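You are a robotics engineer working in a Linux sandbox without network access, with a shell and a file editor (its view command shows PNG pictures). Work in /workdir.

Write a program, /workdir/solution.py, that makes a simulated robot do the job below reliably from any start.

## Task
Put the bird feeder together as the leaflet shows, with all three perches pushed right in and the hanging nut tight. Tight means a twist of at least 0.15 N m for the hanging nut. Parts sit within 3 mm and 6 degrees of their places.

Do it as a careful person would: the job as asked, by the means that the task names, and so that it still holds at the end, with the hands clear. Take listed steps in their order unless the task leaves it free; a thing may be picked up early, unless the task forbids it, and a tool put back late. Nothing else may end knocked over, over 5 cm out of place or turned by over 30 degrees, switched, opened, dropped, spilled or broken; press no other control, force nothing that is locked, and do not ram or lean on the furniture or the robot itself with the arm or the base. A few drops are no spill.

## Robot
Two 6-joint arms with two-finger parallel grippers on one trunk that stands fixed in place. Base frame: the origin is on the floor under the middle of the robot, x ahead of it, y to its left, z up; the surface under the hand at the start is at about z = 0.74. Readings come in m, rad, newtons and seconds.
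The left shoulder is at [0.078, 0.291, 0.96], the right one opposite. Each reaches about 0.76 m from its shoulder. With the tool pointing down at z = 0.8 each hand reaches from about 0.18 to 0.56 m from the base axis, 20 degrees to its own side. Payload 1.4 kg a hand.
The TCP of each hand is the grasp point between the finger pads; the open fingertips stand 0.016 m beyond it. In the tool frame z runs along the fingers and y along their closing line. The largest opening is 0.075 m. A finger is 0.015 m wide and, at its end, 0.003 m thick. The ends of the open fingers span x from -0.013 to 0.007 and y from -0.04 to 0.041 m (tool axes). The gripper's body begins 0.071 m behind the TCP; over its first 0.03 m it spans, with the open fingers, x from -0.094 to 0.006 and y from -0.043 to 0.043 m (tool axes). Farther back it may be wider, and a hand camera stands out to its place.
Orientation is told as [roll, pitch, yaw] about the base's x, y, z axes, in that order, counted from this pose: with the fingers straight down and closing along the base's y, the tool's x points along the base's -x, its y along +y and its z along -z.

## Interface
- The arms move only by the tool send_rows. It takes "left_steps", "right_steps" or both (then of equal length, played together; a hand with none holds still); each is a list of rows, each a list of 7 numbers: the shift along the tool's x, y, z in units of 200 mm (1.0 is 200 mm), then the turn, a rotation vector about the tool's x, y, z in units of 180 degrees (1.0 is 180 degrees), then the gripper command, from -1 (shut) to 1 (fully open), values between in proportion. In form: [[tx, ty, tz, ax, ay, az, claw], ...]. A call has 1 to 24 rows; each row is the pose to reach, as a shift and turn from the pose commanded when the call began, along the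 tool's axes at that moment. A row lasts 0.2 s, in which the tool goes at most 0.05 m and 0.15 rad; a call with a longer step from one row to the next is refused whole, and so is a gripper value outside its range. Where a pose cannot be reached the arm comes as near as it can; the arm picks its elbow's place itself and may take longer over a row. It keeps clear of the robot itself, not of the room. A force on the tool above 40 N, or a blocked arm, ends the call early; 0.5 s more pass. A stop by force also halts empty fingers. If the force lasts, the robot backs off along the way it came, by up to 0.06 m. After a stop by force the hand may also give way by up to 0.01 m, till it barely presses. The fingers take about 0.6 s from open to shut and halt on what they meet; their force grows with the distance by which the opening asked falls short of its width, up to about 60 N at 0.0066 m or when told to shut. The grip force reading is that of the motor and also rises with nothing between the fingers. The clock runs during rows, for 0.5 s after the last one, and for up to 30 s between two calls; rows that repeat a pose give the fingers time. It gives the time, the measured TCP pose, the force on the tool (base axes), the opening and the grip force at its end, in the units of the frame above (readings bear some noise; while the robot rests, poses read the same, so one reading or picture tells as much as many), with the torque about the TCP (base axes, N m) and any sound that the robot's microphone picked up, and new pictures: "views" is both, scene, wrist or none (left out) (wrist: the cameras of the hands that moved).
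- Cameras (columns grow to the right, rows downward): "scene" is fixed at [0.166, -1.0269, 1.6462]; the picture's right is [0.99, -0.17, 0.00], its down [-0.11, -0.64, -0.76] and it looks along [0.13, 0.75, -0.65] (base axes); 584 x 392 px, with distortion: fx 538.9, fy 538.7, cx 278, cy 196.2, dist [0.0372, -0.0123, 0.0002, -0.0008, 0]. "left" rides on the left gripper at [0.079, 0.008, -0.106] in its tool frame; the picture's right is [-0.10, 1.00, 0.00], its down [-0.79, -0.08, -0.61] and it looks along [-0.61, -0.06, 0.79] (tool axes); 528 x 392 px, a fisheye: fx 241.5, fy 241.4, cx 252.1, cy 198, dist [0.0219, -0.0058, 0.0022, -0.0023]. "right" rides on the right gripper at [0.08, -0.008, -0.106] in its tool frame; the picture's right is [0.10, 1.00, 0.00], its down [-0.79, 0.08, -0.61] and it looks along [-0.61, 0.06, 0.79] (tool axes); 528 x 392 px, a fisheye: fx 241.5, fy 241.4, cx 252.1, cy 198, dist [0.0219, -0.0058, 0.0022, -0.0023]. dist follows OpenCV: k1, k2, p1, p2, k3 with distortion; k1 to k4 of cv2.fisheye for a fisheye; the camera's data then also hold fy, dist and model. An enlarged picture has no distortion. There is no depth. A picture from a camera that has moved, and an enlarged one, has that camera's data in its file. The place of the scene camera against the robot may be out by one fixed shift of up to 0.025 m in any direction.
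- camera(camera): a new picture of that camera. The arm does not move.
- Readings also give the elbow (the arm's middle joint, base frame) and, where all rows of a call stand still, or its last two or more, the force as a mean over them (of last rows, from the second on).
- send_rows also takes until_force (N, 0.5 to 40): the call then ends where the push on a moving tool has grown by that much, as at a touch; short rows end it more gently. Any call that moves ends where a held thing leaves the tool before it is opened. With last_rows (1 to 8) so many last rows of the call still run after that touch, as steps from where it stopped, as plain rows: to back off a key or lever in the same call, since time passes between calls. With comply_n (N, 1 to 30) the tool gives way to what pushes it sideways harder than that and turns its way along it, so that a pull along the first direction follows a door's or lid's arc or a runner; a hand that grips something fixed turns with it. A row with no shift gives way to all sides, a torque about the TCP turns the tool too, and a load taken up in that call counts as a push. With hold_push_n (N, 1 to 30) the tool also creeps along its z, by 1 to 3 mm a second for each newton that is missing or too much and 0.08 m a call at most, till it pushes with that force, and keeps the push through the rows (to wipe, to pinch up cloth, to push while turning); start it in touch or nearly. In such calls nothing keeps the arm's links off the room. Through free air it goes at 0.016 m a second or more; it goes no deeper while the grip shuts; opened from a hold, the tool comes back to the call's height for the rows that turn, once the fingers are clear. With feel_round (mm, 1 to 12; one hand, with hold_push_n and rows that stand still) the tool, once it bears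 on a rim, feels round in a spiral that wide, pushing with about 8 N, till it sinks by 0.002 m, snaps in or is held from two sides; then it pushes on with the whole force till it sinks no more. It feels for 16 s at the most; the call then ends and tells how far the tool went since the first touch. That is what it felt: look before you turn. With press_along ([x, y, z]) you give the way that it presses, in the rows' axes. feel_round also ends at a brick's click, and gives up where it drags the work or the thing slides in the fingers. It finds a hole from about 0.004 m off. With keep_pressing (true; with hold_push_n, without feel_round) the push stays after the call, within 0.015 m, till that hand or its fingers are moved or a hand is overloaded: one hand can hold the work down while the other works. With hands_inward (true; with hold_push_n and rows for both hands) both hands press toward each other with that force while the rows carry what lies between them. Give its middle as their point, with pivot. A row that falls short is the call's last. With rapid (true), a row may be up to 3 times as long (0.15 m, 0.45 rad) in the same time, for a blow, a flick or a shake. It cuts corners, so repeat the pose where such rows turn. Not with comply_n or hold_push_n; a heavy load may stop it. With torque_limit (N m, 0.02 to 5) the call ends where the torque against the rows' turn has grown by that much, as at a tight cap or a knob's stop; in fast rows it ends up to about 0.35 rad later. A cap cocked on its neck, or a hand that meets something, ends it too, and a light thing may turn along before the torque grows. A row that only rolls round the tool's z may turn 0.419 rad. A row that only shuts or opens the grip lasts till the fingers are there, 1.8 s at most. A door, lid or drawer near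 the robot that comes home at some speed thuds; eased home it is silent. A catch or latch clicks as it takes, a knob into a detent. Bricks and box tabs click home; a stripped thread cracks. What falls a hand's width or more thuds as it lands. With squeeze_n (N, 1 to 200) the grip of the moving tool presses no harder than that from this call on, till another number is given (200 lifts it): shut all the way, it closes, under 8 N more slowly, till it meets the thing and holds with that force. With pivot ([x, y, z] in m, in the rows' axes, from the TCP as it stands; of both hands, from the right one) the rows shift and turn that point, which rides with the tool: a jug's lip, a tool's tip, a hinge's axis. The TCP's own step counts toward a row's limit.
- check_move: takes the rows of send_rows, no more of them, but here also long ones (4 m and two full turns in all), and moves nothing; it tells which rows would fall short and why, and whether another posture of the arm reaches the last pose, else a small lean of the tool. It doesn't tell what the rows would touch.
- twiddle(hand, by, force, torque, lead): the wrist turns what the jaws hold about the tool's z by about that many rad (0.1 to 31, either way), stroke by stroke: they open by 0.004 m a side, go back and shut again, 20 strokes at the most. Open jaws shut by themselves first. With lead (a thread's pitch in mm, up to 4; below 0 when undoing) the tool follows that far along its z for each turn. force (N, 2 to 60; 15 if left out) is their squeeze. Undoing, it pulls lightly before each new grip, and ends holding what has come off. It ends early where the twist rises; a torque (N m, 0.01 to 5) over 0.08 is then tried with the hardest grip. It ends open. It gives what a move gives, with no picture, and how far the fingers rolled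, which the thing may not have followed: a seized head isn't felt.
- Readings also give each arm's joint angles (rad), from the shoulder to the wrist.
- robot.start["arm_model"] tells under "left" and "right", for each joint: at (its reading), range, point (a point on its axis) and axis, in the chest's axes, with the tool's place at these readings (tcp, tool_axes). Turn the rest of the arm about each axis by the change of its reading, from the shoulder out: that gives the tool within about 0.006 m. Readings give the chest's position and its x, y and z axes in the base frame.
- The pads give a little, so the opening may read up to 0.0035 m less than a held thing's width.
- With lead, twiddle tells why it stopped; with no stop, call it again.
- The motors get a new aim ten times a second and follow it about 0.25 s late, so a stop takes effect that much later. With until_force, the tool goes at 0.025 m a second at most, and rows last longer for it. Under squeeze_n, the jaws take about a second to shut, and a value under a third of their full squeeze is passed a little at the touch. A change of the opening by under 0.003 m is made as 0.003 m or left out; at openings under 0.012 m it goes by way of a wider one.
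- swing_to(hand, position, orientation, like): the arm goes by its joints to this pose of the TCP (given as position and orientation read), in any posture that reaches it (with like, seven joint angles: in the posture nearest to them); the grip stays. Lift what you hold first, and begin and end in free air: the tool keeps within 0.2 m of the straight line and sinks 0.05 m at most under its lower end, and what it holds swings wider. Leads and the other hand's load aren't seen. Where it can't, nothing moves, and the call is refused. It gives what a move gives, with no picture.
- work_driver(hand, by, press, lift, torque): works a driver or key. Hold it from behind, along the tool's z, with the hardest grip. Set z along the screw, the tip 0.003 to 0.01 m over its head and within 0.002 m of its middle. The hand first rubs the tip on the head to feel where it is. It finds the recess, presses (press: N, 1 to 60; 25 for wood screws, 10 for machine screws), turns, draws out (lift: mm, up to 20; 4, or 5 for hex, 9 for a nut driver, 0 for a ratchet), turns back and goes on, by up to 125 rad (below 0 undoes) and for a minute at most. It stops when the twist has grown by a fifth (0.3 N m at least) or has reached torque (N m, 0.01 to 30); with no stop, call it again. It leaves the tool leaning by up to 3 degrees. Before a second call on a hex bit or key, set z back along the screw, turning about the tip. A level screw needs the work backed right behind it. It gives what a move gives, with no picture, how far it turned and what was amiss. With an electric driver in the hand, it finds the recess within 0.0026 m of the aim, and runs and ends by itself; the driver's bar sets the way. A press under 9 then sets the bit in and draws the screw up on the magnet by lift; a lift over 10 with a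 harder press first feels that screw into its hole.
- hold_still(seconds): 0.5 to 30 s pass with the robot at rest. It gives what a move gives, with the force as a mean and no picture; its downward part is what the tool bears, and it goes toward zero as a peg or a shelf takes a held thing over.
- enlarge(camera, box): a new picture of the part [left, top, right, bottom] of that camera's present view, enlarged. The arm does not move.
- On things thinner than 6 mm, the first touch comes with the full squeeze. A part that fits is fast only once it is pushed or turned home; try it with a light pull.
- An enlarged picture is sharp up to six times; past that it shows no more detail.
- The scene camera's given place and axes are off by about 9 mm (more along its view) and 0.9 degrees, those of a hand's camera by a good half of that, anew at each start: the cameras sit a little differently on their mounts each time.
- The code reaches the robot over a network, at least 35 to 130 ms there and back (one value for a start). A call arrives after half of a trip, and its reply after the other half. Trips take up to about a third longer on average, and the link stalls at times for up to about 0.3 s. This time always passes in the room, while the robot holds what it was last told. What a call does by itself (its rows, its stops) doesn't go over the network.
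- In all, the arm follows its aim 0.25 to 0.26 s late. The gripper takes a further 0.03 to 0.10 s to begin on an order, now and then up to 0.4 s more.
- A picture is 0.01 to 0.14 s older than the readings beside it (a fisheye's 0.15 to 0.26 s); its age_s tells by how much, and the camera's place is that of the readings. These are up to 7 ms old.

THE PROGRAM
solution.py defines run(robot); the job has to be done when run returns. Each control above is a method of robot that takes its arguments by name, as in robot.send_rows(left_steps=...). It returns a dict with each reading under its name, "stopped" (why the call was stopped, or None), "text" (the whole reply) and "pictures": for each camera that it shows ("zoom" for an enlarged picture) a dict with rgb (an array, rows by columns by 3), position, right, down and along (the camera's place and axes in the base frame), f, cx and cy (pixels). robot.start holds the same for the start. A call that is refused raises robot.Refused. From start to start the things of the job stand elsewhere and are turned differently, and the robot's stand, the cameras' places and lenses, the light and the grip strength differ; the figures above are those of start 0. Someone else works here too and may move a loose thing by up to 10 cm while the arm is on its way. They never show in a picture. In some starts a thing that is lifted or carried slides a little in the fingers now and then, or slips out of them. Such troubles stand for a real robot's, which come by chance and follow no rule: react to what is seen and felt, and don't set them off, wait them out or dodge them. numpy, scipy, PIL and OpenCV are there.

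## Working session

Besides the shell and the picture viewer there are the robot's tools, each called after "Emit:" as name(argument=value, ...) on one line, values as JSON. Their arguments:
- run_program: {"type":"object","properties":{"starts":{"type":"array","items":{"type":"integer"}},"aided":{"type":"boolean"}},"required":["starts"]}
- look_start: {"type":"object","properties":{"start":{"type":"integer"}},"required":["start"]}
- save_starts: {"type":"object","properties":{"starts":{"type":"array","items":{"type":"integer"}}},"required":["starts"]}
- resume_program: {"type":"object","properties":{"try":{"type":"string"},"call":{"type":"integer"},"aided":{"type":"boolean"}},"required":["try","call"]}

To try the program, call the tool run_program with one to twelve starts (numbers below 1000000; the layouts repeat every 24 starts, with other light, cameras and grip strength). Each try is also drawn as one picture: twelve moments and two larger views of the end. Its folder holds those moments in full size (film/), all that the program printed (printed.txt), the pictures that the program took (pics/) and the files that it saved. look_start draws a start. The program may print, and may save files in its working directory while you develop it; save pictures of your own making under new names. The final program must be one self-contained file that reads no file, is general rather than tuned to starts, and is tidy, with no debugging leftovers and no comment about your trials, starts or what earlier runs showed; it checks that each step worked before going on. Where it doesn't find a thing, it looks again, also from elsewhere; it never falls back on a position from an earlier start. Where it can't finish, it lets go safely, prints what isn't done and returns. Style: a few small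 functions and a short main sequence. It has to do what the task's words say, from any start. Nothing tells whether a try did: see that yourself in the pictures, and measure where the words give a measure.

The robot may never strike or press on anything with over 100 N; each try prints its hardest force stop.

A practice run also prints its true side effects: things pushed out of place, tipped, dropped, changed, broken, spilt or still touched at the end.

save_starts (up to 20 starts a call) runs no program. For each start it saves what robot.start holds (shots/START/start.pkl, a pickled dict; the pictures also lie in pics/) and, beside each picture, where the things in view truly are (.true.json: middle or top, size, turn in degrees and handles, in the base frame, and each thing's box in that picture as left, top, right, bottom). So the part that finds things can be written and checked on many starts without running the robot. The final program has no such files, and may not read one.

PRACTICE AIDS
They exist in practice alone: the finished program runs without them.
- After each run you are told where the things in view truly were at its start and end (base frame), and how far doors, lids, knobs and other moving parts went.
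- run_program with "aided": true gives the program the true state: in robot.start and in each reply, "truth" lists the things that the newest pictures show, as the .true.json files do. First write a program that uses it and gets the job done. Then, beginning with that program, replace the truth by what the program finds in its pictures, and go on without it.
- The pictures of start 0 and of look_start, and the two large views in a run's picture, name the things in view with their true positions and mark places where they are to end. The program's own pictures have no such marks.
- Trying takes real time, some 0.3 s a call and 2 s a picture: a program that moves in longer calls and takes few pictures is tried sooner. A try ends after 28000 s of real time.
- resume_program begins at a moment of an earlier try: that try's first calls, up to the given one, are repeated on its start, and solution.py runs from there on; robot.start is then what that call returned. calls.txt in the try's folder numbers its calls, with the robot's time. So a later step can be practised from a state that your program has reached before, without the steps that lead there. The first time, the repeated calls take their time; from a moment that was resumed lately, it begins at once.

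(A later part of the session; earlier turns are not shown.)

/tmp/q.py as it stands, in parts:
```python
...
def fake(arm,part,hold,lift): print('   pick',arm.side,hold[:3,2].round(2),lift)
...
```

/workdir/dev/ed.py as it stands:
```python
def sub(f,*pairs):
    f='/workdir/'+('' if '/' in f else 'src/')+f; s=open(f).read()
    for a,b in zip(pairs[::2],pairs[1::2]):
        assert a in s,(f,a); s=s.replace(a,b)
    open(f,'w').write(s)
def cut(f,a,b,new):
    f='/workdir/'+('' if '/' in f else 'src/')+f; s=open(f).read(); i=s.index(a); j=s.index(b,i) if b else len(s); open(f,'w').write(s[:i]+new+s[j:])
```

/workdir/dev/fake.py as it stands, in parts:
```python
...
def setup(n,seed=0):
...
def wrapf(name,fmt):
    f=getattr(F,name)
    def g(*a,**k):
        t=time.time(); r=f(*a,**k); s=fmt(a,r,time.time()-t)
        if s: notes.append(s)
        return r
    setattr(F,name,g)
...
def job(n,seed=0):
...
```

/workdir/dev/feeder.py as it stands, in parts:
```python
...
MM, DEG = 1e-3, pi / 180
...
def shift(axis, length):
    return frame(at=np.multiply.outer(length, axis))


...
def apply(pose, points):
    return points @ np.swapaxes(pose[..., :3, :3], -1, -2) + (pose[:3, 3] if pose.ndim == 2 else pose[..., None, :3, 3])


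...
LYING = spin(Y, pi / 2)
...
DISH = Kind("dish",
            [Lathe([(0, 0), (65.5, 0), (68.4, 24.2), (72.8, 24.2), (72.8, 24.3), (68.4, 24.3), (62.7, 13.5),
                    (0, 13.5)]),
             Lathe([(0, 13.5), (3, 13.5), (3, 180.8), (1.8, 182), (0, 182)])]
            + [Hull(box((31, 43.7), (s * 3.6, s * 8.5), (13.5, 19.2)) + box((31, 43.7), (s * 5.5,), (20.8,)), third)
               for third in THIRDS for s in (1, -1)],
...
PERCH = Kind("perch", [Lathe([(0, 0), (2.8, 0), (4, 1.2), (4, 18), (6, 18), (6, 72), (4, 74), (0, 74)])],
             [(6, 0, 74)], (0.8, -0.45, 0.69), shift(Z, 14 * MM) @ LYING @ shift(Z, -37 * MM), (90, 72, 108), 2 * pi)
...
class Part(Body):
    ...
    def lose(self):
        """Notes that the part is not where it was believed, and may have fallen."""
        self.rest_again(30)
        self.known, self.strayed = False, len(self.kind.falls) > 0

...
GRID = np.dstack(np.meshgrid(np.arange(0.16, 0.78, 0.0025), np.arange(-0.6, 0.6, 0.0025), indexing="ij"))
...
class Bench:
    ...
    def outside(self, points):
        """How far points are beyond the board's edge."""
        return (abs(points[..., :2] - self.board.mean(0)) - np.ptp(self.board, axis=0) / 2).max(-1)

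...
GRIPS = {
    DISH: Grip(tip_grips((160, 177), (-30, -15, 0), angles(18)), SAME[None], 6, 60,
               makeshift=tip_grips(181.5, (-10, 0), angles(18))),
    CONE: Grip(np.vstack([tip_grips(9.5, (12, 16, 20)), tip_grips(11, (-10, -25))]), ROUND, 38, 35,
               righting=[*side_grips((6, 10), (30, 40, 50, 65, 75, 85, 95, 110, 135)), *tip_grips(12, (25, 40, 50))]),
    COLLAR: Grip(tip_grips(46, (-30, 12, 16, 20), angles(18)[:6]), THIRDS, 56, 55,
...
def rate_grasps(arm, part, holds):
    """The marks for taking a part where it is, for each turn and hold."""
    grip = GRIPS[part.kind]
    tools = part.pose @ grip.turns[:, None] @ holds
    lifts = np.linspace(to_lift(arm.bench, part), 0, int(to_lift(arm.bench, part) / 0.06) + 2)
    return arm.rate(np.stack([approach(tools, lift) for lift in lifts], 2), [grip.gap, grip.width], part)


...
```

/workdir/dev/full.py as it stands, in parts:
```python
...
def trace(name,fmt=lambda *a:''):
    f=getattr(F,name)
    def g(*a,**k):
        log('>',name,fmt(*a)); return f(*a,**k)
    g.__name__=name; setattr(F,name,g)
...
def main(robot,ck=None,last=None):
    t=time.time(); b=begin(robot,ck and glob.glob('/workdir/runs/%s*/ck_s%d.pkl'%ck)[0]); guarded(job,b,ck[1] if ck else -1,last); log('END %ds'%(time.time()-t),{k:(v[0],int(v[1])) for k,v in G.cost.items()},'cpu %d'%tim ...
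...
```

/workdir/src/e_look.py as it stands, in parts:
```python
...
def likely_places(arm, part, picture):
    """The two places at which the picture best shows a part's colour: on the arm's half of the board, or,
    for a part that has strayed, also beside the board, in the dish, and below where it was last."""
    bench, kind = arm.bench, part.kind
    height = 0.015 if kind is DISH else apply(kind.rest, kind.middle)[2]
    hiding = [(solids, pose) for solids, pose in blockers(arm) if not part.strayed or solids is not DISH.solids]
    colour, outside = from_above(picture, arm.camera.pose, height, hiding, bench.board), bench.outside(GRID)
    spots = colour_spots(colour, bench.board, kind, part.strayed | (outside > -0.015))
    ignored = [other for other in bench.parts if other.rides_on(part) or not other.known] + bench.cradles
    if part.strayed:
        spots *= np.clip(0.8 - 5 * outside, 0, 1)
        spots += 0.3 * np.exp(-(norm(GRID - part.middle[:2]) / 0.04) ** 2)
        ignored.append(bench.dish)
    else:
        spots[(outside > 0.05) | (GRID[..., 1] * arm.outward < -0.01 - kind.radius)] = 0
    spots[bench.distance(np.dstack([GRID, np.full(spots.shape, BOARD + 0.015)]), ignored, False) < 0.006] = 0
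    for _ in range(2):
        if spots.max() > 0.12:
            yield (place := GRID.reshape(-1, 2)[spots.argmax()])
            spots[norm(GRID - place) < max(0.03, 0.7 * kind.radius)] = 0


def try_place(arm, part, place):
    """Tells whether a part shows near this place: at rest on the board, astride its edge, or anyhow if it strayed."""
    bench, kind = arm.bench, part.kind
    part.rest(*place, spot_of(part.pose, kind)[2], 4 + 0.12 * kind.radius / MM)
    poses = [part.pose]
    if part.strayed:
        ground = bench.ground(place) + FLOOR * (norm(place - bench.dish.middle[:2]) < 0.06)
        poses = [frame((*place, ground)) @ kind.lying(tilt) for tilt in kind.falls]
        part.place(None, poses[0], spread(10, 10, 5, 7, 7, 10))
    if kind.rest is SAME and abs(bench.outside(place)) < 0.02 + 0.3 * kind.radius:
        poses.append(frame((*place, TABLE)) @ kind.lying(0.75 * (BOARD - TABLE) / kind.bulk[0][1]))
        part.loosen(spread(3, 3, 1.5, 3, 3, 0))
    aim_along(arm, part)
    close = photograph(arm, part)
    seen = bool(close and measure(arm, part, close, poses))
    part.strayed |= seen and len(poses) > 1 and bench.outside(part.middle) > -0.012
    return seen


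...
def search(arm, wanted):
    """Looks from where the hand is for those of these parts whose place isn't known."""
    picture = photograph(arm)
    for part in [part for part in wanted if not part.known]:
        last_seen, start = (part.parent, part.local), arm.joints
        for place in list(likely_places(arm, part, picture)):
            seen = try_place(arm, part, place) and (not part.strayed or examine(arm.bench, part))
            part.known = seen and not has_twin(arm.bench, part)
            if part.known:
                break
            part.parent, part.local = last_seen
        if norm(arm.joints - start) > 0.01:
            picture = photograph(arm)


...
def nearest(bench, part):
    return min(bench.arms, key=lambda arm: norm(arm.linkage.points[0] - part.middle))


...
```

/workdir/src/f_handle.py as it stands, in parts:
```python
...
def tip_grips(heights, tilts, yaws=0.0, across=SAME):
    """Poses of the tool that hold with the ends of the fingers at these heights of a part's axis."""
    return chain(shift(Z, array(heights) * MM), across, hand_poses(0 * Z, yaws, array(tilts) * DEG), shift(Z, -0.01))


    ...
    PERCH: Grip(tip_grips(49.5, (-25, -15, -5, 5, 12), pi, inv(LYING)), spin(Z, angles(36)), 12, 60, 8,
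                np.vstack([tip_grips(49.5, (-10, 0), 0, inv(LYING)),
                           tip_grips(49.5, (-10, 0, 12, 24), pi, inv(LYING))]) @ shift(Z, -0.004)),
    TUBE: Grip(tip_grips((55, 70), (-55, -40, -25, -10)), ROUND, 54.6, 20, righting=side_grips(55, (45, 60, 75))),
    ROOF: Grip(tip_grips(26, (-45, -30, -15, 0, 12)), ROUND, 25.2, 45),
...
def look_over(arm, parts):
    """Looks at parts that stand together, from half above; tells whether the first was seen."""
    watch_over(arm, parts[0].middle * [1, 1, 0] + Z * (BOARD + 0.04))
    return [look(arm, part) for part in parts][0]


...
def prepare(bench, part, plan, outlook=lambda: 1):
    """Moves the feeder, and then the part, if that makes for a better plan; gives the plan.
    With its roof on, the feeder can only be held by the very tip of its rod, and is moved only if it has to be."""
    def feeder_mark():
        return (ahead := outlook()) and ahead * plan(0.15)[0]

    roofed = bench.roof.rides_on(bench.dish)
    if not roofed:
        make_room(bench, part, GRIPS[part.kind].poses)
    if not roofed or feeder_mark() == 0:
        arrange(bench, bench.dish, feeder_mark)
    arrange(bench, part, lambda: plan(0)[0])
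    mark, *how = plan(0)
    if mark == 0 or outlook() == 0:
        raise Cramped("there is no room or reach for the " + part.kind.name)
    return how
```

```bash
cd /workdir; sed -n 1,283p src/d_arm.py; cat dev/fake.py
```

```text
# ---------------------------------------------------------------- moving

ARMS_APART = 0.035                                 # the robot itself keeps its arms about this far from each other
JOINT_CHOICES = np.arange(1, 64)[:, None] >> np.arange(6) & 1
STIFFNESS = array([80, 80, 80, 10, 10, 10])        # of the joints, in N m per rad
FRICTION = array([(4, 2.5, 6.6, 6, 6.8, 7.4), (0, 33, 6, 0, 0, 0)]) / 1000   # in rad, and per metre of the hand's lever


def shortest_way(nodes, is_open):
    """The open legs that lead from the first node to the second, if any; legs are tried only as they are needed."""
    cost, proven = cdist(nodes, nodes) + 0.2, set()
    for _ in range(400):
        before, way = dijkstra(cost, indices=0, return_predecessors=True)[1], [1]
        while before[way[0]] >= 0:
            way.insert(0, before[way[0]])
        for a, b in set(zip(way, way[1:])) - proven:
            if not is_open(nodes[a], nodes[b]):
                cost[a, b] = cost[b, a] = 0
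                break
            proven.add((a, b))
        else:
            return list(zip(nodes[way], nodes[way[1:]]))
    return []


class Arm(Hand):
    """Drives one arm. `aim` is where its motors are told to be; it leads the joints by their friction and load."""

    def __init__(self, bench, side):
        super().__init__(bench.belief, bench.robot.start, side)
        self.bench, self.claw, self.outward = bench, 1.0, 1 if side == "left" else -1
        self.read(tool_pose(bench.robot.start, side))
        self.aim = self.joints
        self.gripped, self.burden = 0.0, 0.0       # the width and the weight of what it holds
        self.force = np.zeros(3)                   # on the tool, beyond that weight
        self.shunned = []                          # postures in which the present step went wrong

    @property
    def other(self):
        return next(arm for arm in self.bench.arms if arm is not self)

    @property
    def held(self):
        return [part for part in self.bench.parts if part.known and part.rides_on(self)]

    def send(self, aims, loaded, **options):
        """Plays joint aims as rows, and tells whether a limit ended them. Only a load keeps a long lead."""
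        start, way = self.joints, np.vstack([self.aim, *aims])
        poses = self.linkage.forward(way + self.strain(way, self.burden * Z))
        steps = twist_between(SAME, inv(poses[0]) @ poses[1:])
        rows = np.c_[steps[:, :3] / 0.2, steps[:, 3:] / pi, np.full(len(steps), self.claw)].tolist()
        try:
            reply = self.bench.robot.send_rows(**{self.side + "_steps": rows}, **options)
        except self.bench.robot.Refused as why:
            self.aim = self.joints
            raise Trouble("a move was refused: %s" % why)
        self.read(tool_pose(reply, self.side))
        self.gap, self.force = reply[self.side + "_finger_gap"], reply[self.side + "_force"] + self.burden * Z
        fell_short = "out of reach" in reply["text"]
        lead = aims[-1] - self.joints if loaded else self.free_lead(aims[-1] - self.joints, self.joints - start)
        self.aim = self.joints + lead * (not reply["stopped"] and not fell_short)
        for part in self.held:
            if part.parent is self and (self.gap < 0.6 * self.gripped or "left the tool" in reply["text"]):
                self.burden = 0
                part.lose()
                raise Slip("the %s slipped out" % part.kind.name)
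        if fell_short and np.ptp(way, axis=0).any():
            raise Trouble("the %s arm did not get there" % self.side)
        if reply["stopped"] and not options.keys() & {"torque_limit", "until_force"}:
            raise Trouble("the %s arm was stopped: %s" % (self.side, reply["stopped"]))
        return bool(reply["stopped"])

    def friction(self, joints):
        return FRICTION[0] + FRICTION[1] * abs(self.load(joints))

    def free_lead(self, reckoned, moved):
        """Blends the reckoned lead with what friction makes likely after a move, so that errors don't add up."""
        friction = self.friction(self.joints)
        likely = np.where(abs(moved) > 0.01, np.sign(moved) * friction, np.clip(reckoned, -friction, friction))
        return likely + np.clip(reckoned - likely, -1.5 * friction, 1.5 * friction) / 2

    def strain(self, joints, force):
        """How far ahead each joint has to be aimed for the fingertips to push with this force."""
        return self.linkage.screws(joints, 0.01 * Z)[..., :3] @ force / STIFFNESS

    def efforts(self, path):
        """How many rows each step of a path of joint angles takes at the top speed."""
        steps = twist_between(self.linkage.forward(path[:-1]), self.linkage.forward(path[1:]))
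        turns = abs(np.diff(path, axis=0)).max(1)
        return np.max([norm(steps[:, :3]) / 0.04, norm(steps[:, 3:]) / 0.12, turns / 0.17], 0)

    def follow(self, path, pace=1.0, push=None, rows=1, **options):
        """Follows a dense path of joint angles at a share of the top speed, aiming ahead by each joint's friction.
        Where it is to touch something, `push` is the force on that. Tells whether a limit ended the move."""
        if not np.isfinite(path).all():
            raise Trouble("the %s arm cannot reach" % self.side)
        clock = np.r_[0, np.cumsum(self.efforts(path) / pace + 1e-9)]
        count = max(int(clock[-1]) + 1, rows)
        ticks = np.r_[0.4, np.arange(1, count), count - 0.4, count] if count > 1 else np.ones(1)
        marks = np.stack([np.interp(np.r_[0, ticks] / count * clock[-1], clock, joint) for joint in path.T], 1)
        lead, aims = self.aim - self.joints, [self.aim]
        for before, joints, friction in zip(marks, marks[1:], self.friction(marks[1:])):
            lead = np.where(abs(joints - before) > 0.0007, np.sign(joints - before) * friction, lead)
            step = array([aims[-1], joints + lead + (0 if push is None else self.strain(joints, push))])
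            aims += list(np.linspace(*step, int(self.efforts(step)[0] / 1.15) + 2)[1:])
        aims = aims[1:] + aims[-1:] * (3 if count > 3 else 1)
        return any(self.send(aims[first:first + 22], push is not None or first + 22 < len(aims), **options)
                   for first in range(0, len(aims), 22))

    def line(self, goal):
        """The joint angles along the straight way to this pose."""
        path = self.joints_for(nudge(self.pose, np.linspace(0, 1, 25)[:, None] * twist_between(self.pose, goal)))
        return np.vstack([self.joints, path[1:]])

    def glide(self, goal, pace=0.4, push=None):
        self.follow(self.line(goal), pace, push)

    def press(self, force):
        self.send([self.aim + share * self.strain(self.joints, force) for share in (0.3, 0.6, 1, 1)], True)

    def rebalance(self, force):
        """Adds this force for good, without moving."""
        aim = self.aim
        self.press(force)
        self.aim = aim

    def bear(self, weight):
        """Takes up or gives back a weight on the spot, as the soft joints would else sag or spring back."""
        if weight != self.burden:
            self.rebalance((weight - self.burden) * Z)
        self.burden = weight

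    def settle(self, goal, within=MM, point=np.zeros(3), axis=Z):
        """Glides to a pose, and trims until this point of the tool is close to its place, above all across the axis.
        As each joint that moves lands a little off, it moves only those that are worth it.
        Where it meets something firm, it eases off and stays."""
        weights = np.diag([1, 1, 1, 0.04, 0.04, 0.04]) - np.pad(0.55 * np.outer(axis, axis), (0, 3))
        stuck = 0
        for attempt in range(8):
            miss = weights @ twist_between(self.pose @ frame(point), goal @ frame(point))
            if norm(miss) < within * (1 + 0.06 * attempt) or stuck == 2:
                return
            rates = weights @ self.linkage.screws(self.joints, point).T * JOINT_CHOICES[:, None]
            turns = np.linalg.pinv(rates) @ miss
            costs = norm((rates @ turns[..., None])[..., 0] - miss) ** 2 + (rates ** 2).sum((1, 2)) * 0.003 ** 2
            trim = array([self.joints, self.joints + turns[costs.argmin()]])
            self.follow(self.line(goal) if norm(miss) > 4 * MM else trim, 0.4)
            if norm(self.force) > 12:
                return self.rebalance(0.8 * self.force)
            left = weights @ twist_between(self.pose @ frame(point), goal @ frame(point))
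            stuck = (stuck + 1) * (left @ miss > 0.7 * miss @ miss)

    def grip(self, gap, squeeze=30):
        """Opens the fingers to this gap, or shuts them with this force."""
        self.claw = float(np.clip(2 * gap / OPEN - 1, -1, 1))
        self.send([self.aim] * (3 if gap else 6), not gap, squeeze_n=squeeze)

    def balls(self, joints, gaps):
        """Spheres round hand and arm, some room to spare included: their centres for each posture, and radii."""
        links = frame(self.values[:3]) @ self.linkage.links(joints + self.bias(joints))
        finger = np.vstack([FINGER_BALLS + [0, gap / 2, 0, 0] for gap in gaps])
        hand = np.vstack([finger, finger * [1, -1, 1, 1], PALM_BALLS + [0, 0, 0, 0.002]])
        points, wrist = self.linkage.points, self.linkage.wrist
        forward = unit(points[4] - wrist)
        centres = [apply(links[:, 1], np.linspace(points[1], points[2], 4)[1:3]),
                   apply(links[:, 2], np.linspace(points[2], points[3], 5)),
                   apply(links[:, 3], array([wrist + 0.068 * forward, points[3] + 0.045 * forward])),
                   apply(links[:, 5] @ self.linkage.tool, hand[:, :3])]
        return np.concatenate(centres, 1), np.r_[np.full(9, 0.052), hand[:, 3]]

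    def clearance(self, joints, gaps=None, part=None):
        """For each posture, the least room round this arm with what it holds, or with these gaps at this part."""
        centres, radii = self.balls(joints, gaps or [self.gap])
        if self.held and part is None:
            skin = apply(inv(self.pose), np.vstack([apply(held.pose, held.kind.skin) for held in self.held]))
            centres = np.concatenate([centres, apply(self.pose_at(joints), skin)], 1)
            radii = np.r_[radii, np.zeros(len(skin))]
        room = np.minimum(self.bench.distance(centres, self.held + [part]), self.other.distance(centres) - ARMS_APART)
        upper_arm, offsets = centres[:, 1:2] - centres[:, :1], centres[:, 7:] - centres[:, :1]
        shares = np.clip((offsets * upper_arm).sum(-1) / norm(upper_arm) ** 2, -1, 2)
        room[:, 7:] = np.minimum(room[:, 7:], norm(offsets - shares[..., None] * upper_arm) - 0.044)
        return (room - radii).min(1)

    def distance(self, points):
        """How far points are from this arm."""
        centres, radii = self.balls(self.joints[None], [self.gap])
        return (cdist(centres[0], points.reshape(-1, 3)) - radii[:, None]).min(0).reshape(points.shape[:-1])

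    def leeway(self, joints):
        """How far each posture is from the joints' limits and from a stretched elbow."""
        low, high = self.linkage.limits.T
        to_limits = np.minimum(joints - low, high - joints).min(-1)
        return np.nan_to_num(np.minimum(to_limits, 0.43 * joints[..., 2] ** 2), nan=-1)

    def way_out(self, poses):
        """The freest short path away from one of these poses: up, back along the fingers, or toward the shoulder."""
        paths = []
        for pose in poses:
            back, home = -pose[:3, 2], unit((self.linkage.points[0] - pose[:3, 3]) * [1, 1, 0])
            paths += [self.joints_for(shift(unit(way), np.linspace(0, 0.045, 16)) @ pose)
                      for way in (Z, back, Z + back, 3 * Z + home, Z + home)]
        paths = [path for path in paths if self.leeway(path).min() > 0]
        if not paths:
            raise Trouble("the %s arm has no way out" % self.side)
        return max(paths, key=lambda path: np.minimum(self.clearance(path[::3]), 0.004).sum()
                   + 0.02 * min(self.leeway(path).min(), 0.1))

    def withdraw(self):
        self.follow(self.way_out([self.pose]), 0.4)

    def rate(self, poses, gaps, part, slack=0.0):
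        """Marks from 0 to 1 for each row of stations: 0 if one is out of reach or touches something.
        A plan that is under way may have some slack."""
        slack += self.bench.slack
        joints = self.joints_for(poses.reshape(-1, 4, 4)).reshape(poses.shape[:-2] + (6,))
        marks = np.clip((self.leeway(joints).min(-1) - 0.04 + 5 * slack) / 0.3, 0, 1) ** 0.5
        marks *= abs(np.diff(np.nan_to_num(joints), axis=-2)).max((-1, -2), initial=0) < 1
        for posture in self.shunned:
            marks *= 1 - 0.85 * np.exp(-(norm(np.nan_to_num(joints) - posture).min(-1) / 0.4) ** 2)
        for station in range(poses.shape[-3])[::-1]:
            alive = marks > 0
            if alive.any():
                room = self.clearance(joints[alive, station], gaps, part)
                marks[alive] *= np.clip((room - 0.002 + slack) / 0.01, 0, 1) ** 0.4
        return marks

    def levelled(self, joints, ups, heights=None):
        """These postures with the tool leant so that these directions in it point up, and at these heights."""
        poses = self.pose_at(joints)
        poses[:, :3, :3] = rot(np.cross((poses[:, :3, :3] @ ups[..., None])[..., 0], Z)) @ poses[:, :3, :3]
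        if heights is not None:
            poses[:, 2, 3] = heights
        return self.joints_for(poses)

    def route(self, goal, room, scatter):
        """The legs of a way to these joint angles that keeps this room, or as much as its ends allow.
        What is held stays level if it is to end so."""
        ends, dice = array([self.joints, goal]), self.bench.dice
        tips, tight = self.pose_at(ends), self.clearance(ends) - 0.002
        level = self.held and norm(tips[0, 2, :3] - tips[1, 2, :3]) < 0.2

        def is_free(path):
            away = cdist(self.pose_at(path)[:, :3, 3], tips[:, :3, 3])
            return self.clearance(path) >= np.minimum((tight + 0.15 * away).min(1), room)

        def between(a, b):
            path = np.linspace(a, b, int(abs(a - b).max() / 0.025) + 2)
            rows = np.linspace(*self.pose_at(array([a, b]))[:, 2], len(path))
            return self.levelled(path, unit(rows[:, :3]), rows[:, 3]) if level else path

        def is_open(a, b):
            path = between(a, b)
            return self.leeway(path).min() > min(self.leeway(ends).min() - 0.005, 0.05) and is_free(path).all()

        if is_open(*ends):
            return [between(*ends)]
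        mixed = ends[0] + dice.uniform(0, 1, (600, 6)) * (ends[1] - ends[0]) + dice.normal(0, scatter, (600, 6))
        for _ in range(2 * bool(level)):
            mixed = self.levelled(mixed[self.leeway(mixed) > 0], tips[0, 2, :3])
        nodes = np.vstack([self.joints_for(chain(shift(Z, 0.015 * np.arange(1, 9) ** 1.33), tips)), mixed])
        nodes = nodes[self.leeway(nodes) > 0.07]
        nodes = np.vstack([ends, nodes[is_free(nodes)][:90]])
        return [between(*leg) for leg in shortest_way(nodes, is_open)]

    def travel(self, goal):
        """Goes to a pose through free air."""
        if not self.try_travel(goal):
            self.shunned.append(np.nan_to_num(self.joints_for(goal)))
            raise Trouble("no free way for the %s arm" % self.side)

    def try_travel(self, goal):
        joints = self.joints_for(goal)
        possible = self.leeway(joints) > 0 and self.clearance(joints[None])[0] > -0.008
        for room, scatter in ((0.02, 0.3), (0.015, 0.6), (0.01, 0.2)) * int(possible):
            if legs := self.route(joints, room, scatter):
                for leg in legs:
                    self.follow(leg, 0.7 if self.held else 1)
                return True
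        return False


"a kinematic stand-in: perfect perception, for the planning"
import sys; sys.path.insert(0,'/workdir/dev')
from harness import *
class Fake:
    class Refused(Exception): pass
    def __init__(s,n):
        s.start=pickle.load(open(f'/workdir/shots/{n}/start.pkl','rb')); s.T={h:tool_pose(s.start,h) for h in('left','right')}; s.r=dict(s.start,stopped=None,text='',pictures={}); s.n=0; s.turns=0
    def send_rows(s,**k):
        for h in s.T:
            if h+'_steps' in k:
                R=array(k[h+'_steps']); P=frame(R[:,:3]*.2,R[:,3:6]*pi); d=twist_between(np.r_[SAME[None],P[:-1]],P)
                assert len(R)<=24 and norm(d[:,:3]).max()<.05 and norm(d[:,3:]).max()<.15,(len(R),d)
                arm=getattr(G.bench,h); s.T[h]=s.T[h]@P[-1]
                s.r[h+'_position']=s.T[h][:3,3]; s.r[h+'_orientation']=Rotation.from_matrix(s.T[h][:3,:3]@FINGERS_DOWN[:3,:3]).as_euler('xyz')
                if R[-1,6]>-1: s.r[h+'_finger_gap']=(R[-1,6]+1)/2*.075
                elif 'squeeze_n' in k:
                    near=[p for p in G.bench.parts if p.known and G.bench.distance(apply(arm.pose,Z[None]*.01),[q for q in G.bench.parts if q is not p],False)[0]<.002]
                    p=min(near,key=lambda p:p.kind.radius,default=None)
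                    s.r[h+'_finger_gap']=0 if p is None else .005 if p.kind is NUT and p.parent is G.bench.dish else GRIPS[p.kind].width
                s.turns+='torque_limit' in k; s.r['stopped']='torque' if 'torque_limit' in k and s.turns>20 else None
        return s.r
TILT={}
def truths(n):
    T={}
    for f in sorted(glob.glob(f'/workdir/shots/{n}/pics/*.true.json')):
        d=json.load(open(f)); d=d if isinstance(d,list) else d.get('things',d)
        for t in d: T.setdefault(t['name'].split()[-1],{})[tuple(t['centre'])]=t.get('yaw',0); TILT[t['name'].split()[-1]]=t.get('tilt',0)
    return T
def setup(n,seed=0):
    G.n=0; b=G.bench=Bench(Spy(Fake(n))); T=truths(n); dice=np.random.default_rng(n+100*seed); perch=sorted(T['perch'],key=lambda c:-c[1])
    for a in b.arms:
        F.FRICTION[:]=1e-9; a.values[a.OFFSETS]=dice.normal(0,1,6)*array([.5,.5,.5,3,1,2.5])*DEG; a.read(tool_pose(b.robot.start,a.side))
    for p in b.parts:
        c=perch[b.perches.index(p)] if p.kind is PERCH else list(T[p.kind.name])[0]; yaw=T[p.kind.name][c]*DEG
        p.rest(c[0],c[1],{PERCH:pi,NUT:yaw-pi/2}.get(p.kind,yaw),1)
    b.board=array([perch[0][0]+.069,perch[0][1]+.172])+np.outer((-.5,.5),BOARD_SIZE); b.calibrated=True
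    for p in b.parts:
        if p.kind.rest is SAME and TILT[p.kind.name]>3:
            m=p.middle; p.local=frame((*m[:2],TABLE),Z*(pi if m[0]<b.board.mean(0)[0] else 0))@p.kind.lying(TILT[p.kind.name]*DEG); p.strayed=True
    if seed:
        d=array([dice.uniform(-.022,.004),dice.uniform(-.015,.015),0]); b.board=b.board+d[:2]
        for p in b.parts: p.local=frame(d)@p.local
        for p in b.perches: p.local=frame(Z*dice.uniform(-.0035,.001))@p.local@shift(Z,.037)@spin(Y,dice.normal(0,1.5)*DEG)@shift(Z,-.037)
    for p,c in zip(b.perches,b.cradles): c.local=p.pose; c.known=True
    if seed and dice.uniform()<.6:
        p=[b.cone,b.collar,b.tube,b.roof,b.nut][dice.integers(5)]; s=spot_of(p.pose,p.kind)
        g=free_places(b,p,s+np.c_[dice.uniform(-.07,.07,(50,2)),dice.uniform(-1,1,50)])
        if len(g) and not p.strayed: p.local=g[0]
    b.belief.cov*=1e-2; return b
notes=[]
def wrapf(name,fmt):
    f=getattr(F,name)
    def g(*a,**k):
        t=time.time(); r=f(*a,**k); s=fmt(a,r,time.time()-t)
        if s: notes.append(s)
        return r
    setattr(F,name,g)
wrapf('set_down',lambda a,r,t:'[%s>%.2f,%.2f]'%(a[1].kind.name[:4],*a[1].pose[:2,3]))
wrapf('prepare',lambda a,r,t:'%s:%s%.2f%s'%(a[1].kind.name[:3],r[0].side[0].upper(),a[2](0)[0],'(%ds)'%t if t>20 else ''))
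F.FEEDER_WEIGHT=0; F.tenon_shows=lambda *a:False; F.look=lambda arm,part:True; F.find_lugs=lambda arm:None; F.follow_feeder=lambda arm:0.; F.print=lambda s:notes.append('!!'+s); G.moves=False; G.quiet=True
def job(n,seed=0):
    b=setup(n,seed); notes.clear(); t=time.time()
    for step,part in F.steps(b)[:int(os.environ.get('STEPS',12))]:
        b.slack=0.
        for b.good in (.15,.15,.3):
            try:
                F.free_hands(b); [F.pick_up_fallen(b,p) for p in b.parts*3 if is_amiss(b,p)]; notes.extend(['turn:%.2f'%F.plan_turning(b)[0]] if step is F.tighten else []); dump(b,f'/tmp/fk_{n}.pkl'); getattr(F,step.__name__)(b,part); break
            except Trouble as e: b.slack+=.0015*isinstance(e,Cramped); notes.append('!!%s(%s)'%(e,traceback.extract_tb(e.__traceback__)[-3:][0].name))
        else: break
    else:
        try: F.free_hands(b)
        except Trouble as e: notes.append('!!end %s'%e)
    print(n,' '.join(notes),'| %d calls %ds'%(G.n,time.time()-t),flush=True)
if __name__=='__main__':
    for n in sys.argv[1:]: job(int(n)%24,int(n)//24)
```

```bash
cd /workdir; python3 - <<'E'
import sys; sys.path.insert(0,'dev')
from ed import *
sub('e_look.py','''        spots[(outside > 0.05) | (GRID[..., 1] * arm.outward < -0.01 - kind.radius)] = 0
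''','''        spots[(outside > 0.05 * (kind is not PERCH)) | (GRID[..., 1] * arm.outward < -0.01 - kind.radius)] = 0
''',
'''    part.strayed |= seen and len(poses) > 1 and bench.outside(part.middle) > -0.012
''','''    part.strayed |= seen and kind is not DISH and bench.outside(part.middle) > -0.012
''',
'''        last_seen, start = (part.parent, part.local), arm.joints
''','''        last_seen, start = (part.parent, part.local, part.strayed), arm.joints
''',
'''            part.parent, part.local = last_seen
''','''            part.parent, part.local, part.strayed = last_seen
''')
sub('f_handle.py','''    if mark == 0 or outlook() == 0:
        raise Cramped''','''    if mark == 0 and not look_over(nearest(bench, part), [part]):
        part.lose()
    if mark == 0 or outlook() == 0:
        raise Cramped''',
'''                np.vstack([tip_grips(49.5, (-10, 0), 0, inv(LYING)),
                           tip_grips(49.5, (-10, 0, 12, 24), pi, inv(LYING))]) @ shift(Z, -0.004)),
''','''                [*tip_grips(49.5, (-10, 0), 0, inv(LYING)) @ shift(Z, -0.004),
                 *tip_grips(49.5, (-10, 0, 12, 24), pi, inv(LYING)) @ shift(Z, -0.004),
                 *tip_grips(44, (-15, 0), pi, inv(LYING))]),
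''')
E
python3 build.py; python3 dev/lint.py; diff -r src keep/src_v3; cat build.py
```

```text
once ['run']
big measure 32
undefined set() 2212 lines
diff -r src/e_look.py keep/src_v3/e_look.py
125c125
<         spots[(outside > 0.05 * (kind is not PERCH)) | (GRID[..., 1] * arm.outward < -0.01 - kind.radius)] = 0
---
>         spots[(outside > 0.05) | (GRID[..., 1] * arm.outward < -0.01 - kind.radius)] = 0
148c148
<     part.strayed |= seen and kind is not DISH and bench.outside(part.middle) > -0.012
---
>     part.strayed |= seen and len(poses) > 1 and bench.outside(part.middle) > -0.012
176c176
<         last_seen, start = (part.parent, part.local, part.strayed), arm.joints
---
>         last_seen, start = (part.parent, part.local), arm.joints
182c182
<             part.parent, part.local, part.strayed = last_seen
---
>             part.parent, part.local = last_seen
diff -r src/f_handle.py keep/src_v3/f_handle.py
42,44c42,43
<                 [*tip_grips(49.5, (-10, 0), 0, inv(LYING)) @ shift(Z, -0.004),
<                  *tip_grips(49.5, (-10, 0, 12, 24), pi, inv(LYING)) @ shift(Z, -0.004),
<                  *tip_grips(44, (-15, 0), pi, inv(LYING))]),
---
>                 np.vstack([tip_grips(49.5, (-10, 0), 0, inv(LYING)),
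>                            tip_grips(49.5, (-10, 0, 12, 24), pi, inv(LYING))]) @ shift(Z, -0.004)),
341,342d339
<     if mark == 0 and not look_over(nearest(bench, part), [part]):
<         part.lose()
import sys,glob
src=''.join(open(f).read() for f in sorted(glob.glob('/workdir/src/[a-y]_*.py')))
open('/workdir/dev/feeder.py','w').write(src)
if 'final' in sys.argv: open('/workdir/solution.py','w').write(src)
```

```bash
cd /workdir; cat > /tmp/fk44.py <<'E'
import sys; sys.path.insert(0,'/workdir/dev')
import fake; from fake import *
fake.wrapf('grasp',lambda a,r,t:'z%.0f'%(1e3*apply(a[2],Z*.01)[2]) if a[1].kind is PERCH else '')
for n in sys.argv[1:]: fake.job(int(n)%24,int(n)//24)
E
(STEPS=5 timeout 500 python3 /tmp/fk44.py 7 31 15 40 > /tmp/a.txt 2>&1 &) ; STEPS=5 timeout 500 python3 /tmp/fk44.py 0 37 23 58 > /tmp/b.txt 2>&1; sleep 5; cat /tmp/a.txt /tmp/b.txt | cut -c1-250
```

```text
7 [dish>0.43,0.27] con:L0.41 col:L0.54 [dish>0.43,-0.02] per:R0.46(44s) z50 per:R0.46 z50 [dish>0.47,-0.13] per:R0.46 z50 | 176 calls 83s
7 con:R0.28 col:L0.23 per:R0.45 z50 [dish>0.41,0.00] per:R0.46(28s) z50 [dish>0.42,0.14] per:R0.46 z50 | 160 calls 49s
15 con:L0.41 col:L0.22 per:L0.20 z50 per:R0.19 z50 per:R0.18 z50 | 127 calls 9s
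16 con:L0.38 col:L0.55 per:R0.20 z50 [dish>0.42,0.14] per:R0.20(30s) z50 per:R0.20 z50 | 137 calls 38s
0 con:L0.41 col:L0.65 per:R0.25 z50 [dish>0.43,0.01] per:R0.25(30s) z50 [dish>0.28,0.05] per:R0.25 z50 | 158 calls 52s
13 con:R0.36 [dish>0.38,0.06] col:L0.52 per:R0.46 z50 [dish>0.42,0.18] per:R0.46(30s) z50 [dish>0.42,0.15] per:R0.46 z50 | 172 calls 62s
23 [dish>0.38,-0.02] con:L0.33 col:L0.24 per:R0.45 z50 per:R0.18 z50 [dish>0.46,-0.04] per:R0.46 z50 | 159 calls 35s
10 con:L0.42 col:L0.65 per:R0.46 z50 per:L0.17 z50 [dish>0.37,0.02] per:R0.45 z50 | 136 calls 23s
```

```bash
cd /workdir; cat > /tmp/fk45.py <<'E'
import sys; sys.path.insert(0,'/workdir/dev')
import fake; from fake import *
for n in (7,15,0):
    b=fake.setup(n)
    p=b.perches[0]; here=p.local
    for d in (-10,-7,-4,-2,0,2,4,7,10,13):
        p.local=here@shift(Z,d*MM)
        m=np.max([rate_grasps(a,p,GRIPS[PERCH].poses).max(0) for a in b.arms],0)
        print(n,d,m.round(2))
E
python3 /tmp/fk45.py 2>&1 | head -40
```

```text
7 -10 [0.66 0.68 0.71 0.59 0.22 0.   0.   0.76 0.74 0.32 0.   0.   0.  ]
7 -7 [0.82 0.85 0.84 0.75 0.39 0.   0.   0.91 0.9  0.42 0.   0.45 0.52]
7 -4 [0.74 0.81 0.83 0.8  0.48 0.   0.   0.81 0.82 0.5  0.   0.72 0.68]
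7 -2 [0.62 0.71 0.71 0.68 0.44 0.   0.   0.69 0.71 0.45 0.   0.83 0.78]
7 0 [0.46 0.59 0.56 0.5  0.32 0.   0.   0.53 0.55 0.37 0.   0.85 0.86]
7 2 [0.2  0.39 0.25 0.   0.   0.   0.   0.14 0.26 0.23 0.   0.79 0.79]
7 4 [0.   0.   0.   0.   0.   0.   0.   0.   0.   0.   0.   0.68 0.66]
7 7 [0.   0.   0.   0.   0.   0.   0.   0.   0.   0.   0.   0.46 0.31]
7 10 [0. 0. 0. 0. 0. 0. 0. 0. 0. 0. 0. 0. 0.]
7 13 [0. 0. 0. 0. 0. 0. 0. 0. 0. 0. 0. 0. 0.]
15 -10 [0.   0.   0.   0.59 0.47 0.   0.   0.   0.31 0.69 0.47 0.   0.  ]
15 -7 [0.   0.   0.   0.75 0.68 0.   0.   0.   0.17 0.79 0.62 0.   0.  ]
15 -4 [0.   0.   0.   0.74 0.79 0.   0.   0.   0.02 0.85 0.76 0.   0.  ]
15 -2 [0.   0.   0.   0.68 0.66 0.   0.   0.   0.02 0.74 0.77 0.   0.  ]
15 0 [0.   0.   0.   0.5  0.47 0.   0.   0.   0.02 0.59 0.65 0.   0.  ]
15 2 [0.   0.   0.   0.   0.   0.   0.   0.   0.02 0.37 0.47 0.   0.  ]
15 4 [0. 0. 0. 0. 0. 0. 0. 0. 0. 0. 0. 0. 0.]
15 7 [0. 0. 0. 0. 0. 0. 0. 0. 0. 0. 0. 0. 0.]
15 10 [0. 0. 0. 0. 0. 0. 0. 0. 0. 0. 0. 0. 0.]
15 13 [0. 0. 0. 0. 0. 0. 0. 0. 0. 0. 0. 0. 0.]
0 -10 [0.   0.64 0.71 0.59 0.47 0.   0.   0.76 0.74 0.69 0.43 0.   0.  ]
0 -7 [0.   0.25 0.84 0.75 0.68 0.   0.   0.91 0.9  0.79 0.57 0.45 0.52]
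0 -4 [0.   0.   0.83 0.8  0.79 0.   0.   0.81 0.82 0.85 0.74 0.6  0.68]
0 -2 [0.   0.   0.71 0.68 0.66 0.   0.   0.69 0.71 0.73 0.76 0.37 0.78]
0 0 [0.   0.   0.55 0.5  0.47 0.   0.   0.53 0.55 0.59 0.62 0.   0.87]
0 2 [0.   0.   0.24 0.   0.   0.   0.   0.12 0.25 0.37 0.45 0.   0.79]
0 4 [0.   0.   0.   0.   0.   0.   0.   0.   0.   0.   0.   0.   0.66]
0 7 [0.  0.  0.  0.  0.  0.  0.  0.  0.  0.  0.  0.  0.3]
0 10 [0. 0. 0. 0. 0. 0. 0. 0. 0. 0. 0. 0. 0.]
0 13 [0. 0. 0. 0. 0. 0. 0. 0. 0. 0. 0. 0. 0.]
```

```bash
cd /workdir; python3 - <<'E'
import sys; sys.path.insert(0,'dev')
from ed import *
sub('f_handle.py','tip_grips(44, (-15, 0), pi','tip_grips(44, (-12, 0, 12), pi')
E
python3 build.py; grep -n "def mark" -A8 dev/harness.py; grep -n "def begin" -A16 dev/harness.py; grep -n "mark\|checkpoint" runs/102_start2*/log.txt | head -30; sed -n 120,200p dev/full.py
```

```text
51:def mark(name,*extra):
52-    dump((G.bench,G.n,extra),f'ck_{name}.pkl'); log('MARK',name,'call',G.n)
53-def overlay(pic,kind,pose,hiding,pose0=None):
54-    im=np.clip(pic.rgb,0,255).astype(np.uint8); k=528/len(im); im=cv2.resize(im,(528,528),interpolation=cv2.INTER_CUBIC)
55-    for P,cols in ((pose0,((0,255,255),)*2),(pose,((255,0,0),(0,0,255)))):
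56-        if P is None: continue
57-        e=Edges(pic,kind,P,hiding,(7 if P is pose else 14)/k)
58-        if len(e.points)==0: continue
59-        for u,o in zip(e.project(P)[0],e.outline): cv2.circle(im,tuple(np.round(((u+.5)*k-.5)*16).astype(int).tolist()),18,cols[0] if o else cols[1],-1,cv2.LINE_AA,4)
84:def begin(robot,ck=None):
85-    os.makedirs('m',exist_ok=True); G.logf=open('log.txt','w'); spy=Spy(robot); G.n=0; G.truth=robot.start.get('truth')
86-    if ck:
87-        G.bench,G.n,G.extra=undump(ck,spy); log('resumed',ck)
88-    else: G.bench=Bench(spy)
89-    return G.bench
90-def guarded(f,*a):
91-    try: f(*a)
92-    except Exception:
93-        log(traceback.format_exc()); print(traceback.format_exc()[-700:])
94-def snap(cam,name,box=None):
95-    r=G.bench.robot.enlarge(camera=cam,box=box) if box else G.bench.robot.camera(camera=cam)
96-    cv2.imwrite(name+'.jpg',list(r['pictures'].values())[0]['rgb'][...,::-1])
97-def scene(P,size,name):
98-    if not hasattr(G,'sc'): G.sc=G.bench.robot.camera(camera='scene')['pictures']['scene']
99-    c=G.sc; x=array([c['right'],c['down'],c['along']])@(array(P)-c['position']); u=x[:2]/x[2]*c['f']+[c['cx'],c['cy']]; w=size*c['f']/x[2]/2
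100-    box=[int(max(0,u[0]-w*1.3)),int(max(0,u[1]-w)),int(min(583,u[0]+w*1.3)),int(min(391,u[1]+w))]
def ff(arm):
    t=time.time(); r=_ff(arm); log('   dragged %.1f  %.1fs'%(r/DEG,time.time()-t)); return r
F.follow_feeder=ff
def chaos2(seed):
    steps=((0,1,2,7),(3,5,6,7),(0,1,4,6))[seed%3]
    def arm_it():
        d=np.random.default_rng(seed*100+G.step); G.drop=near_dish(d.uniform(.015,.10),d.choice([0,0,d.uniform(0,.06),d.uniform(0,.12)])) if G.step in steps else None
    G.chaos=arm_it
def rel_error(b):
    "believed minus true place of a held perch against the dish, mm"
    T=G.truth or []; d=next((t for t in T if t['name']=='feeder dish'),None)
    for p in b.perches:
        if isinstance(p.parent,F.Arm) and norm((p.middle-b.dish.middle)[:2])<.12:
            t=min((t for t in T if t['name']=='perch'),key=lambda t:norm(t['centre']-p.middle),default=None)
            if d and t and norm(t['centre']-p.middle)<.03:
                log('      ERR rel',(1e3*((p.middle-b.dish.middle)-(array(t['centre'])-d['centre']))).round(1),'collar',(twist_between(SAME,b.collar.local)*U).round(1),'doubt %.2f'%(1e3*doubt_across(p,b.collar)))
_look=F.look
def look_(arm,part):
    r=_look(arm,part); rel_error(arm.bench); return r
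F.look=look_

_ts=F.tenon_shows
def ts(arm,perch):
    _sample=F.sample; got=[]
    def smp(*a,**k):
        r=_sample(*a,**k); got.append((r,a[1])); return r
    _ph=F.photograph; pics=[]
    def ph(*a,**k):
        r=_ph(*a,**k); pics.append(r); got.clear(); return r
    F.sample,F.photograph=smp,ph
    try: r=_ts(arm,perch)
    finally: F.sample,F.photograph=_sample,_ph
    if got:
        v,px=got[-1]; v=v[0,:,1]; log('!! tenon',bool(r),'n',len(v),'median %.2f'%np.median(v),np.percentile(v,[10,90]).round(2))
        im=np.ascontiguousarray(np.clip(pics[-1].rgb,0,255).astype(np.uint8))
        for u in np.reshape(px,(-1,2)): cv2.circle(im,tuple(np.round(u).astype(int).tolist()),1,(255,0,0),-1)
        cv2.imwrite('tenon_%04d.jpg'%G.n,im[...,::-1])
    else: log('!! tenon',bool(r),'too few points')
    return r
F.tenon_shows=ts
_hm=F.has_moved
def hm(dish,arm,joints,sighting):
    r=_hm(dish,arm,joints,sighting); log('!! has_moved',r,((arm.pose_at(joints)@arm.camera.local@sighting-dish.pose)[:3,3]*1e3).round(1),'joints',((arm.joints-joints)*1e3).round()); return r
F.has_moved=hm
trace('make_room',lambda b,p,h:p.kind.name)
def miss_socket(steps=(2,3,4),up=.012):
    "the first approach of a perch goes too high"
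    _enter=F.enter
    def enter(track,meet,depth,marks):
        if track.part.kind is PERCH and G.step in steps and G.step not in G.missed:
            G.missed.add(G.step); _sink=track.sink; first=track.aside
            def sink(stop):
                del track.sink; track.aside=first@shift(track.up,up); log('!! injected miss')
                track.settle(meet+.003,1.5*MM); r=track.sink(stop); track.aside=first; return r
            track.sink=sink
        return _enter(track,meet,depth,marks)
    G.missed=set(); F.enter=enter

_send3=F.Arm.send
def send3(self,aims,loaded,**k):
    q0,a0=self.joints.copy(),self.aim.copy()
    try: return _send3(self,aims,loaded,**k)
    finally:
        if G.logf:
            with open('sends.pkl','ab') as h: pickle.dump(dict(n=G.n,side=self.side,q0=q0,a0=a0,aims=np.array(aims),q1=self.joints.copy(),a1=self.aim.copy(),loaded=bool(loaded),burden=self.burden,friction=self.friction(self.joints),force=G.reply.get(self.side+'_force'),angles=G.reply.get(self.side+'_joint angles'),held=len(self.held),who=[f.name for f in traceback.extract_stack()[-8:-1]]),h)
F.Arm.send=send3
def nut_drops(seed,count=2):
    "drops the nut near the feeder several times, and makes the first final push need a turn"
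    d=np.random.default_rng(seed); left=[count]; _stack=F.stack
    def make(r):
        def f(arm,aims):
            part=next(p for p in arm.held if p.parent is arm)
            if part.kind is not NUT: return None
            P=apply(arm.pose_at(array([arm.joints]+list(aims)))@part.local,part.kind.middle[None])[:,0]
            for j in range(1,len(P)):
                if norm((P[j]-G.bench.dish.middle)[:2])<r and P[j,2]>BOARD+.12: left[0]-=1; return j
        return f
    _pick=F.pick
    def pick(arm,part,*a):
        _pick(arm,part,*a); G.drop=make(d.uniform(.045,.11)) if part.kind is NUT and left[0]>0 else None
    F.pick=pick
```

```bash
cd /workdir; cat > solution.py <<'E'
import sys; sys.path.insert(0,'/workdir/dev')
import full
from full import *
def run(robot):
    g=F.GRIPS[F.PERCH]; g.worth=np.r_[np.full(len(g.poses)-3,.05),np.ones(3)]
    full.trace('pick',lambda a,p,h,*k:'%s %s z%.0f'%(a.side,p.kind.name,1e3*apply(h,Z*.01)[2]))
    full.main(robot,None,5)
E
```

```text
(no output)
```

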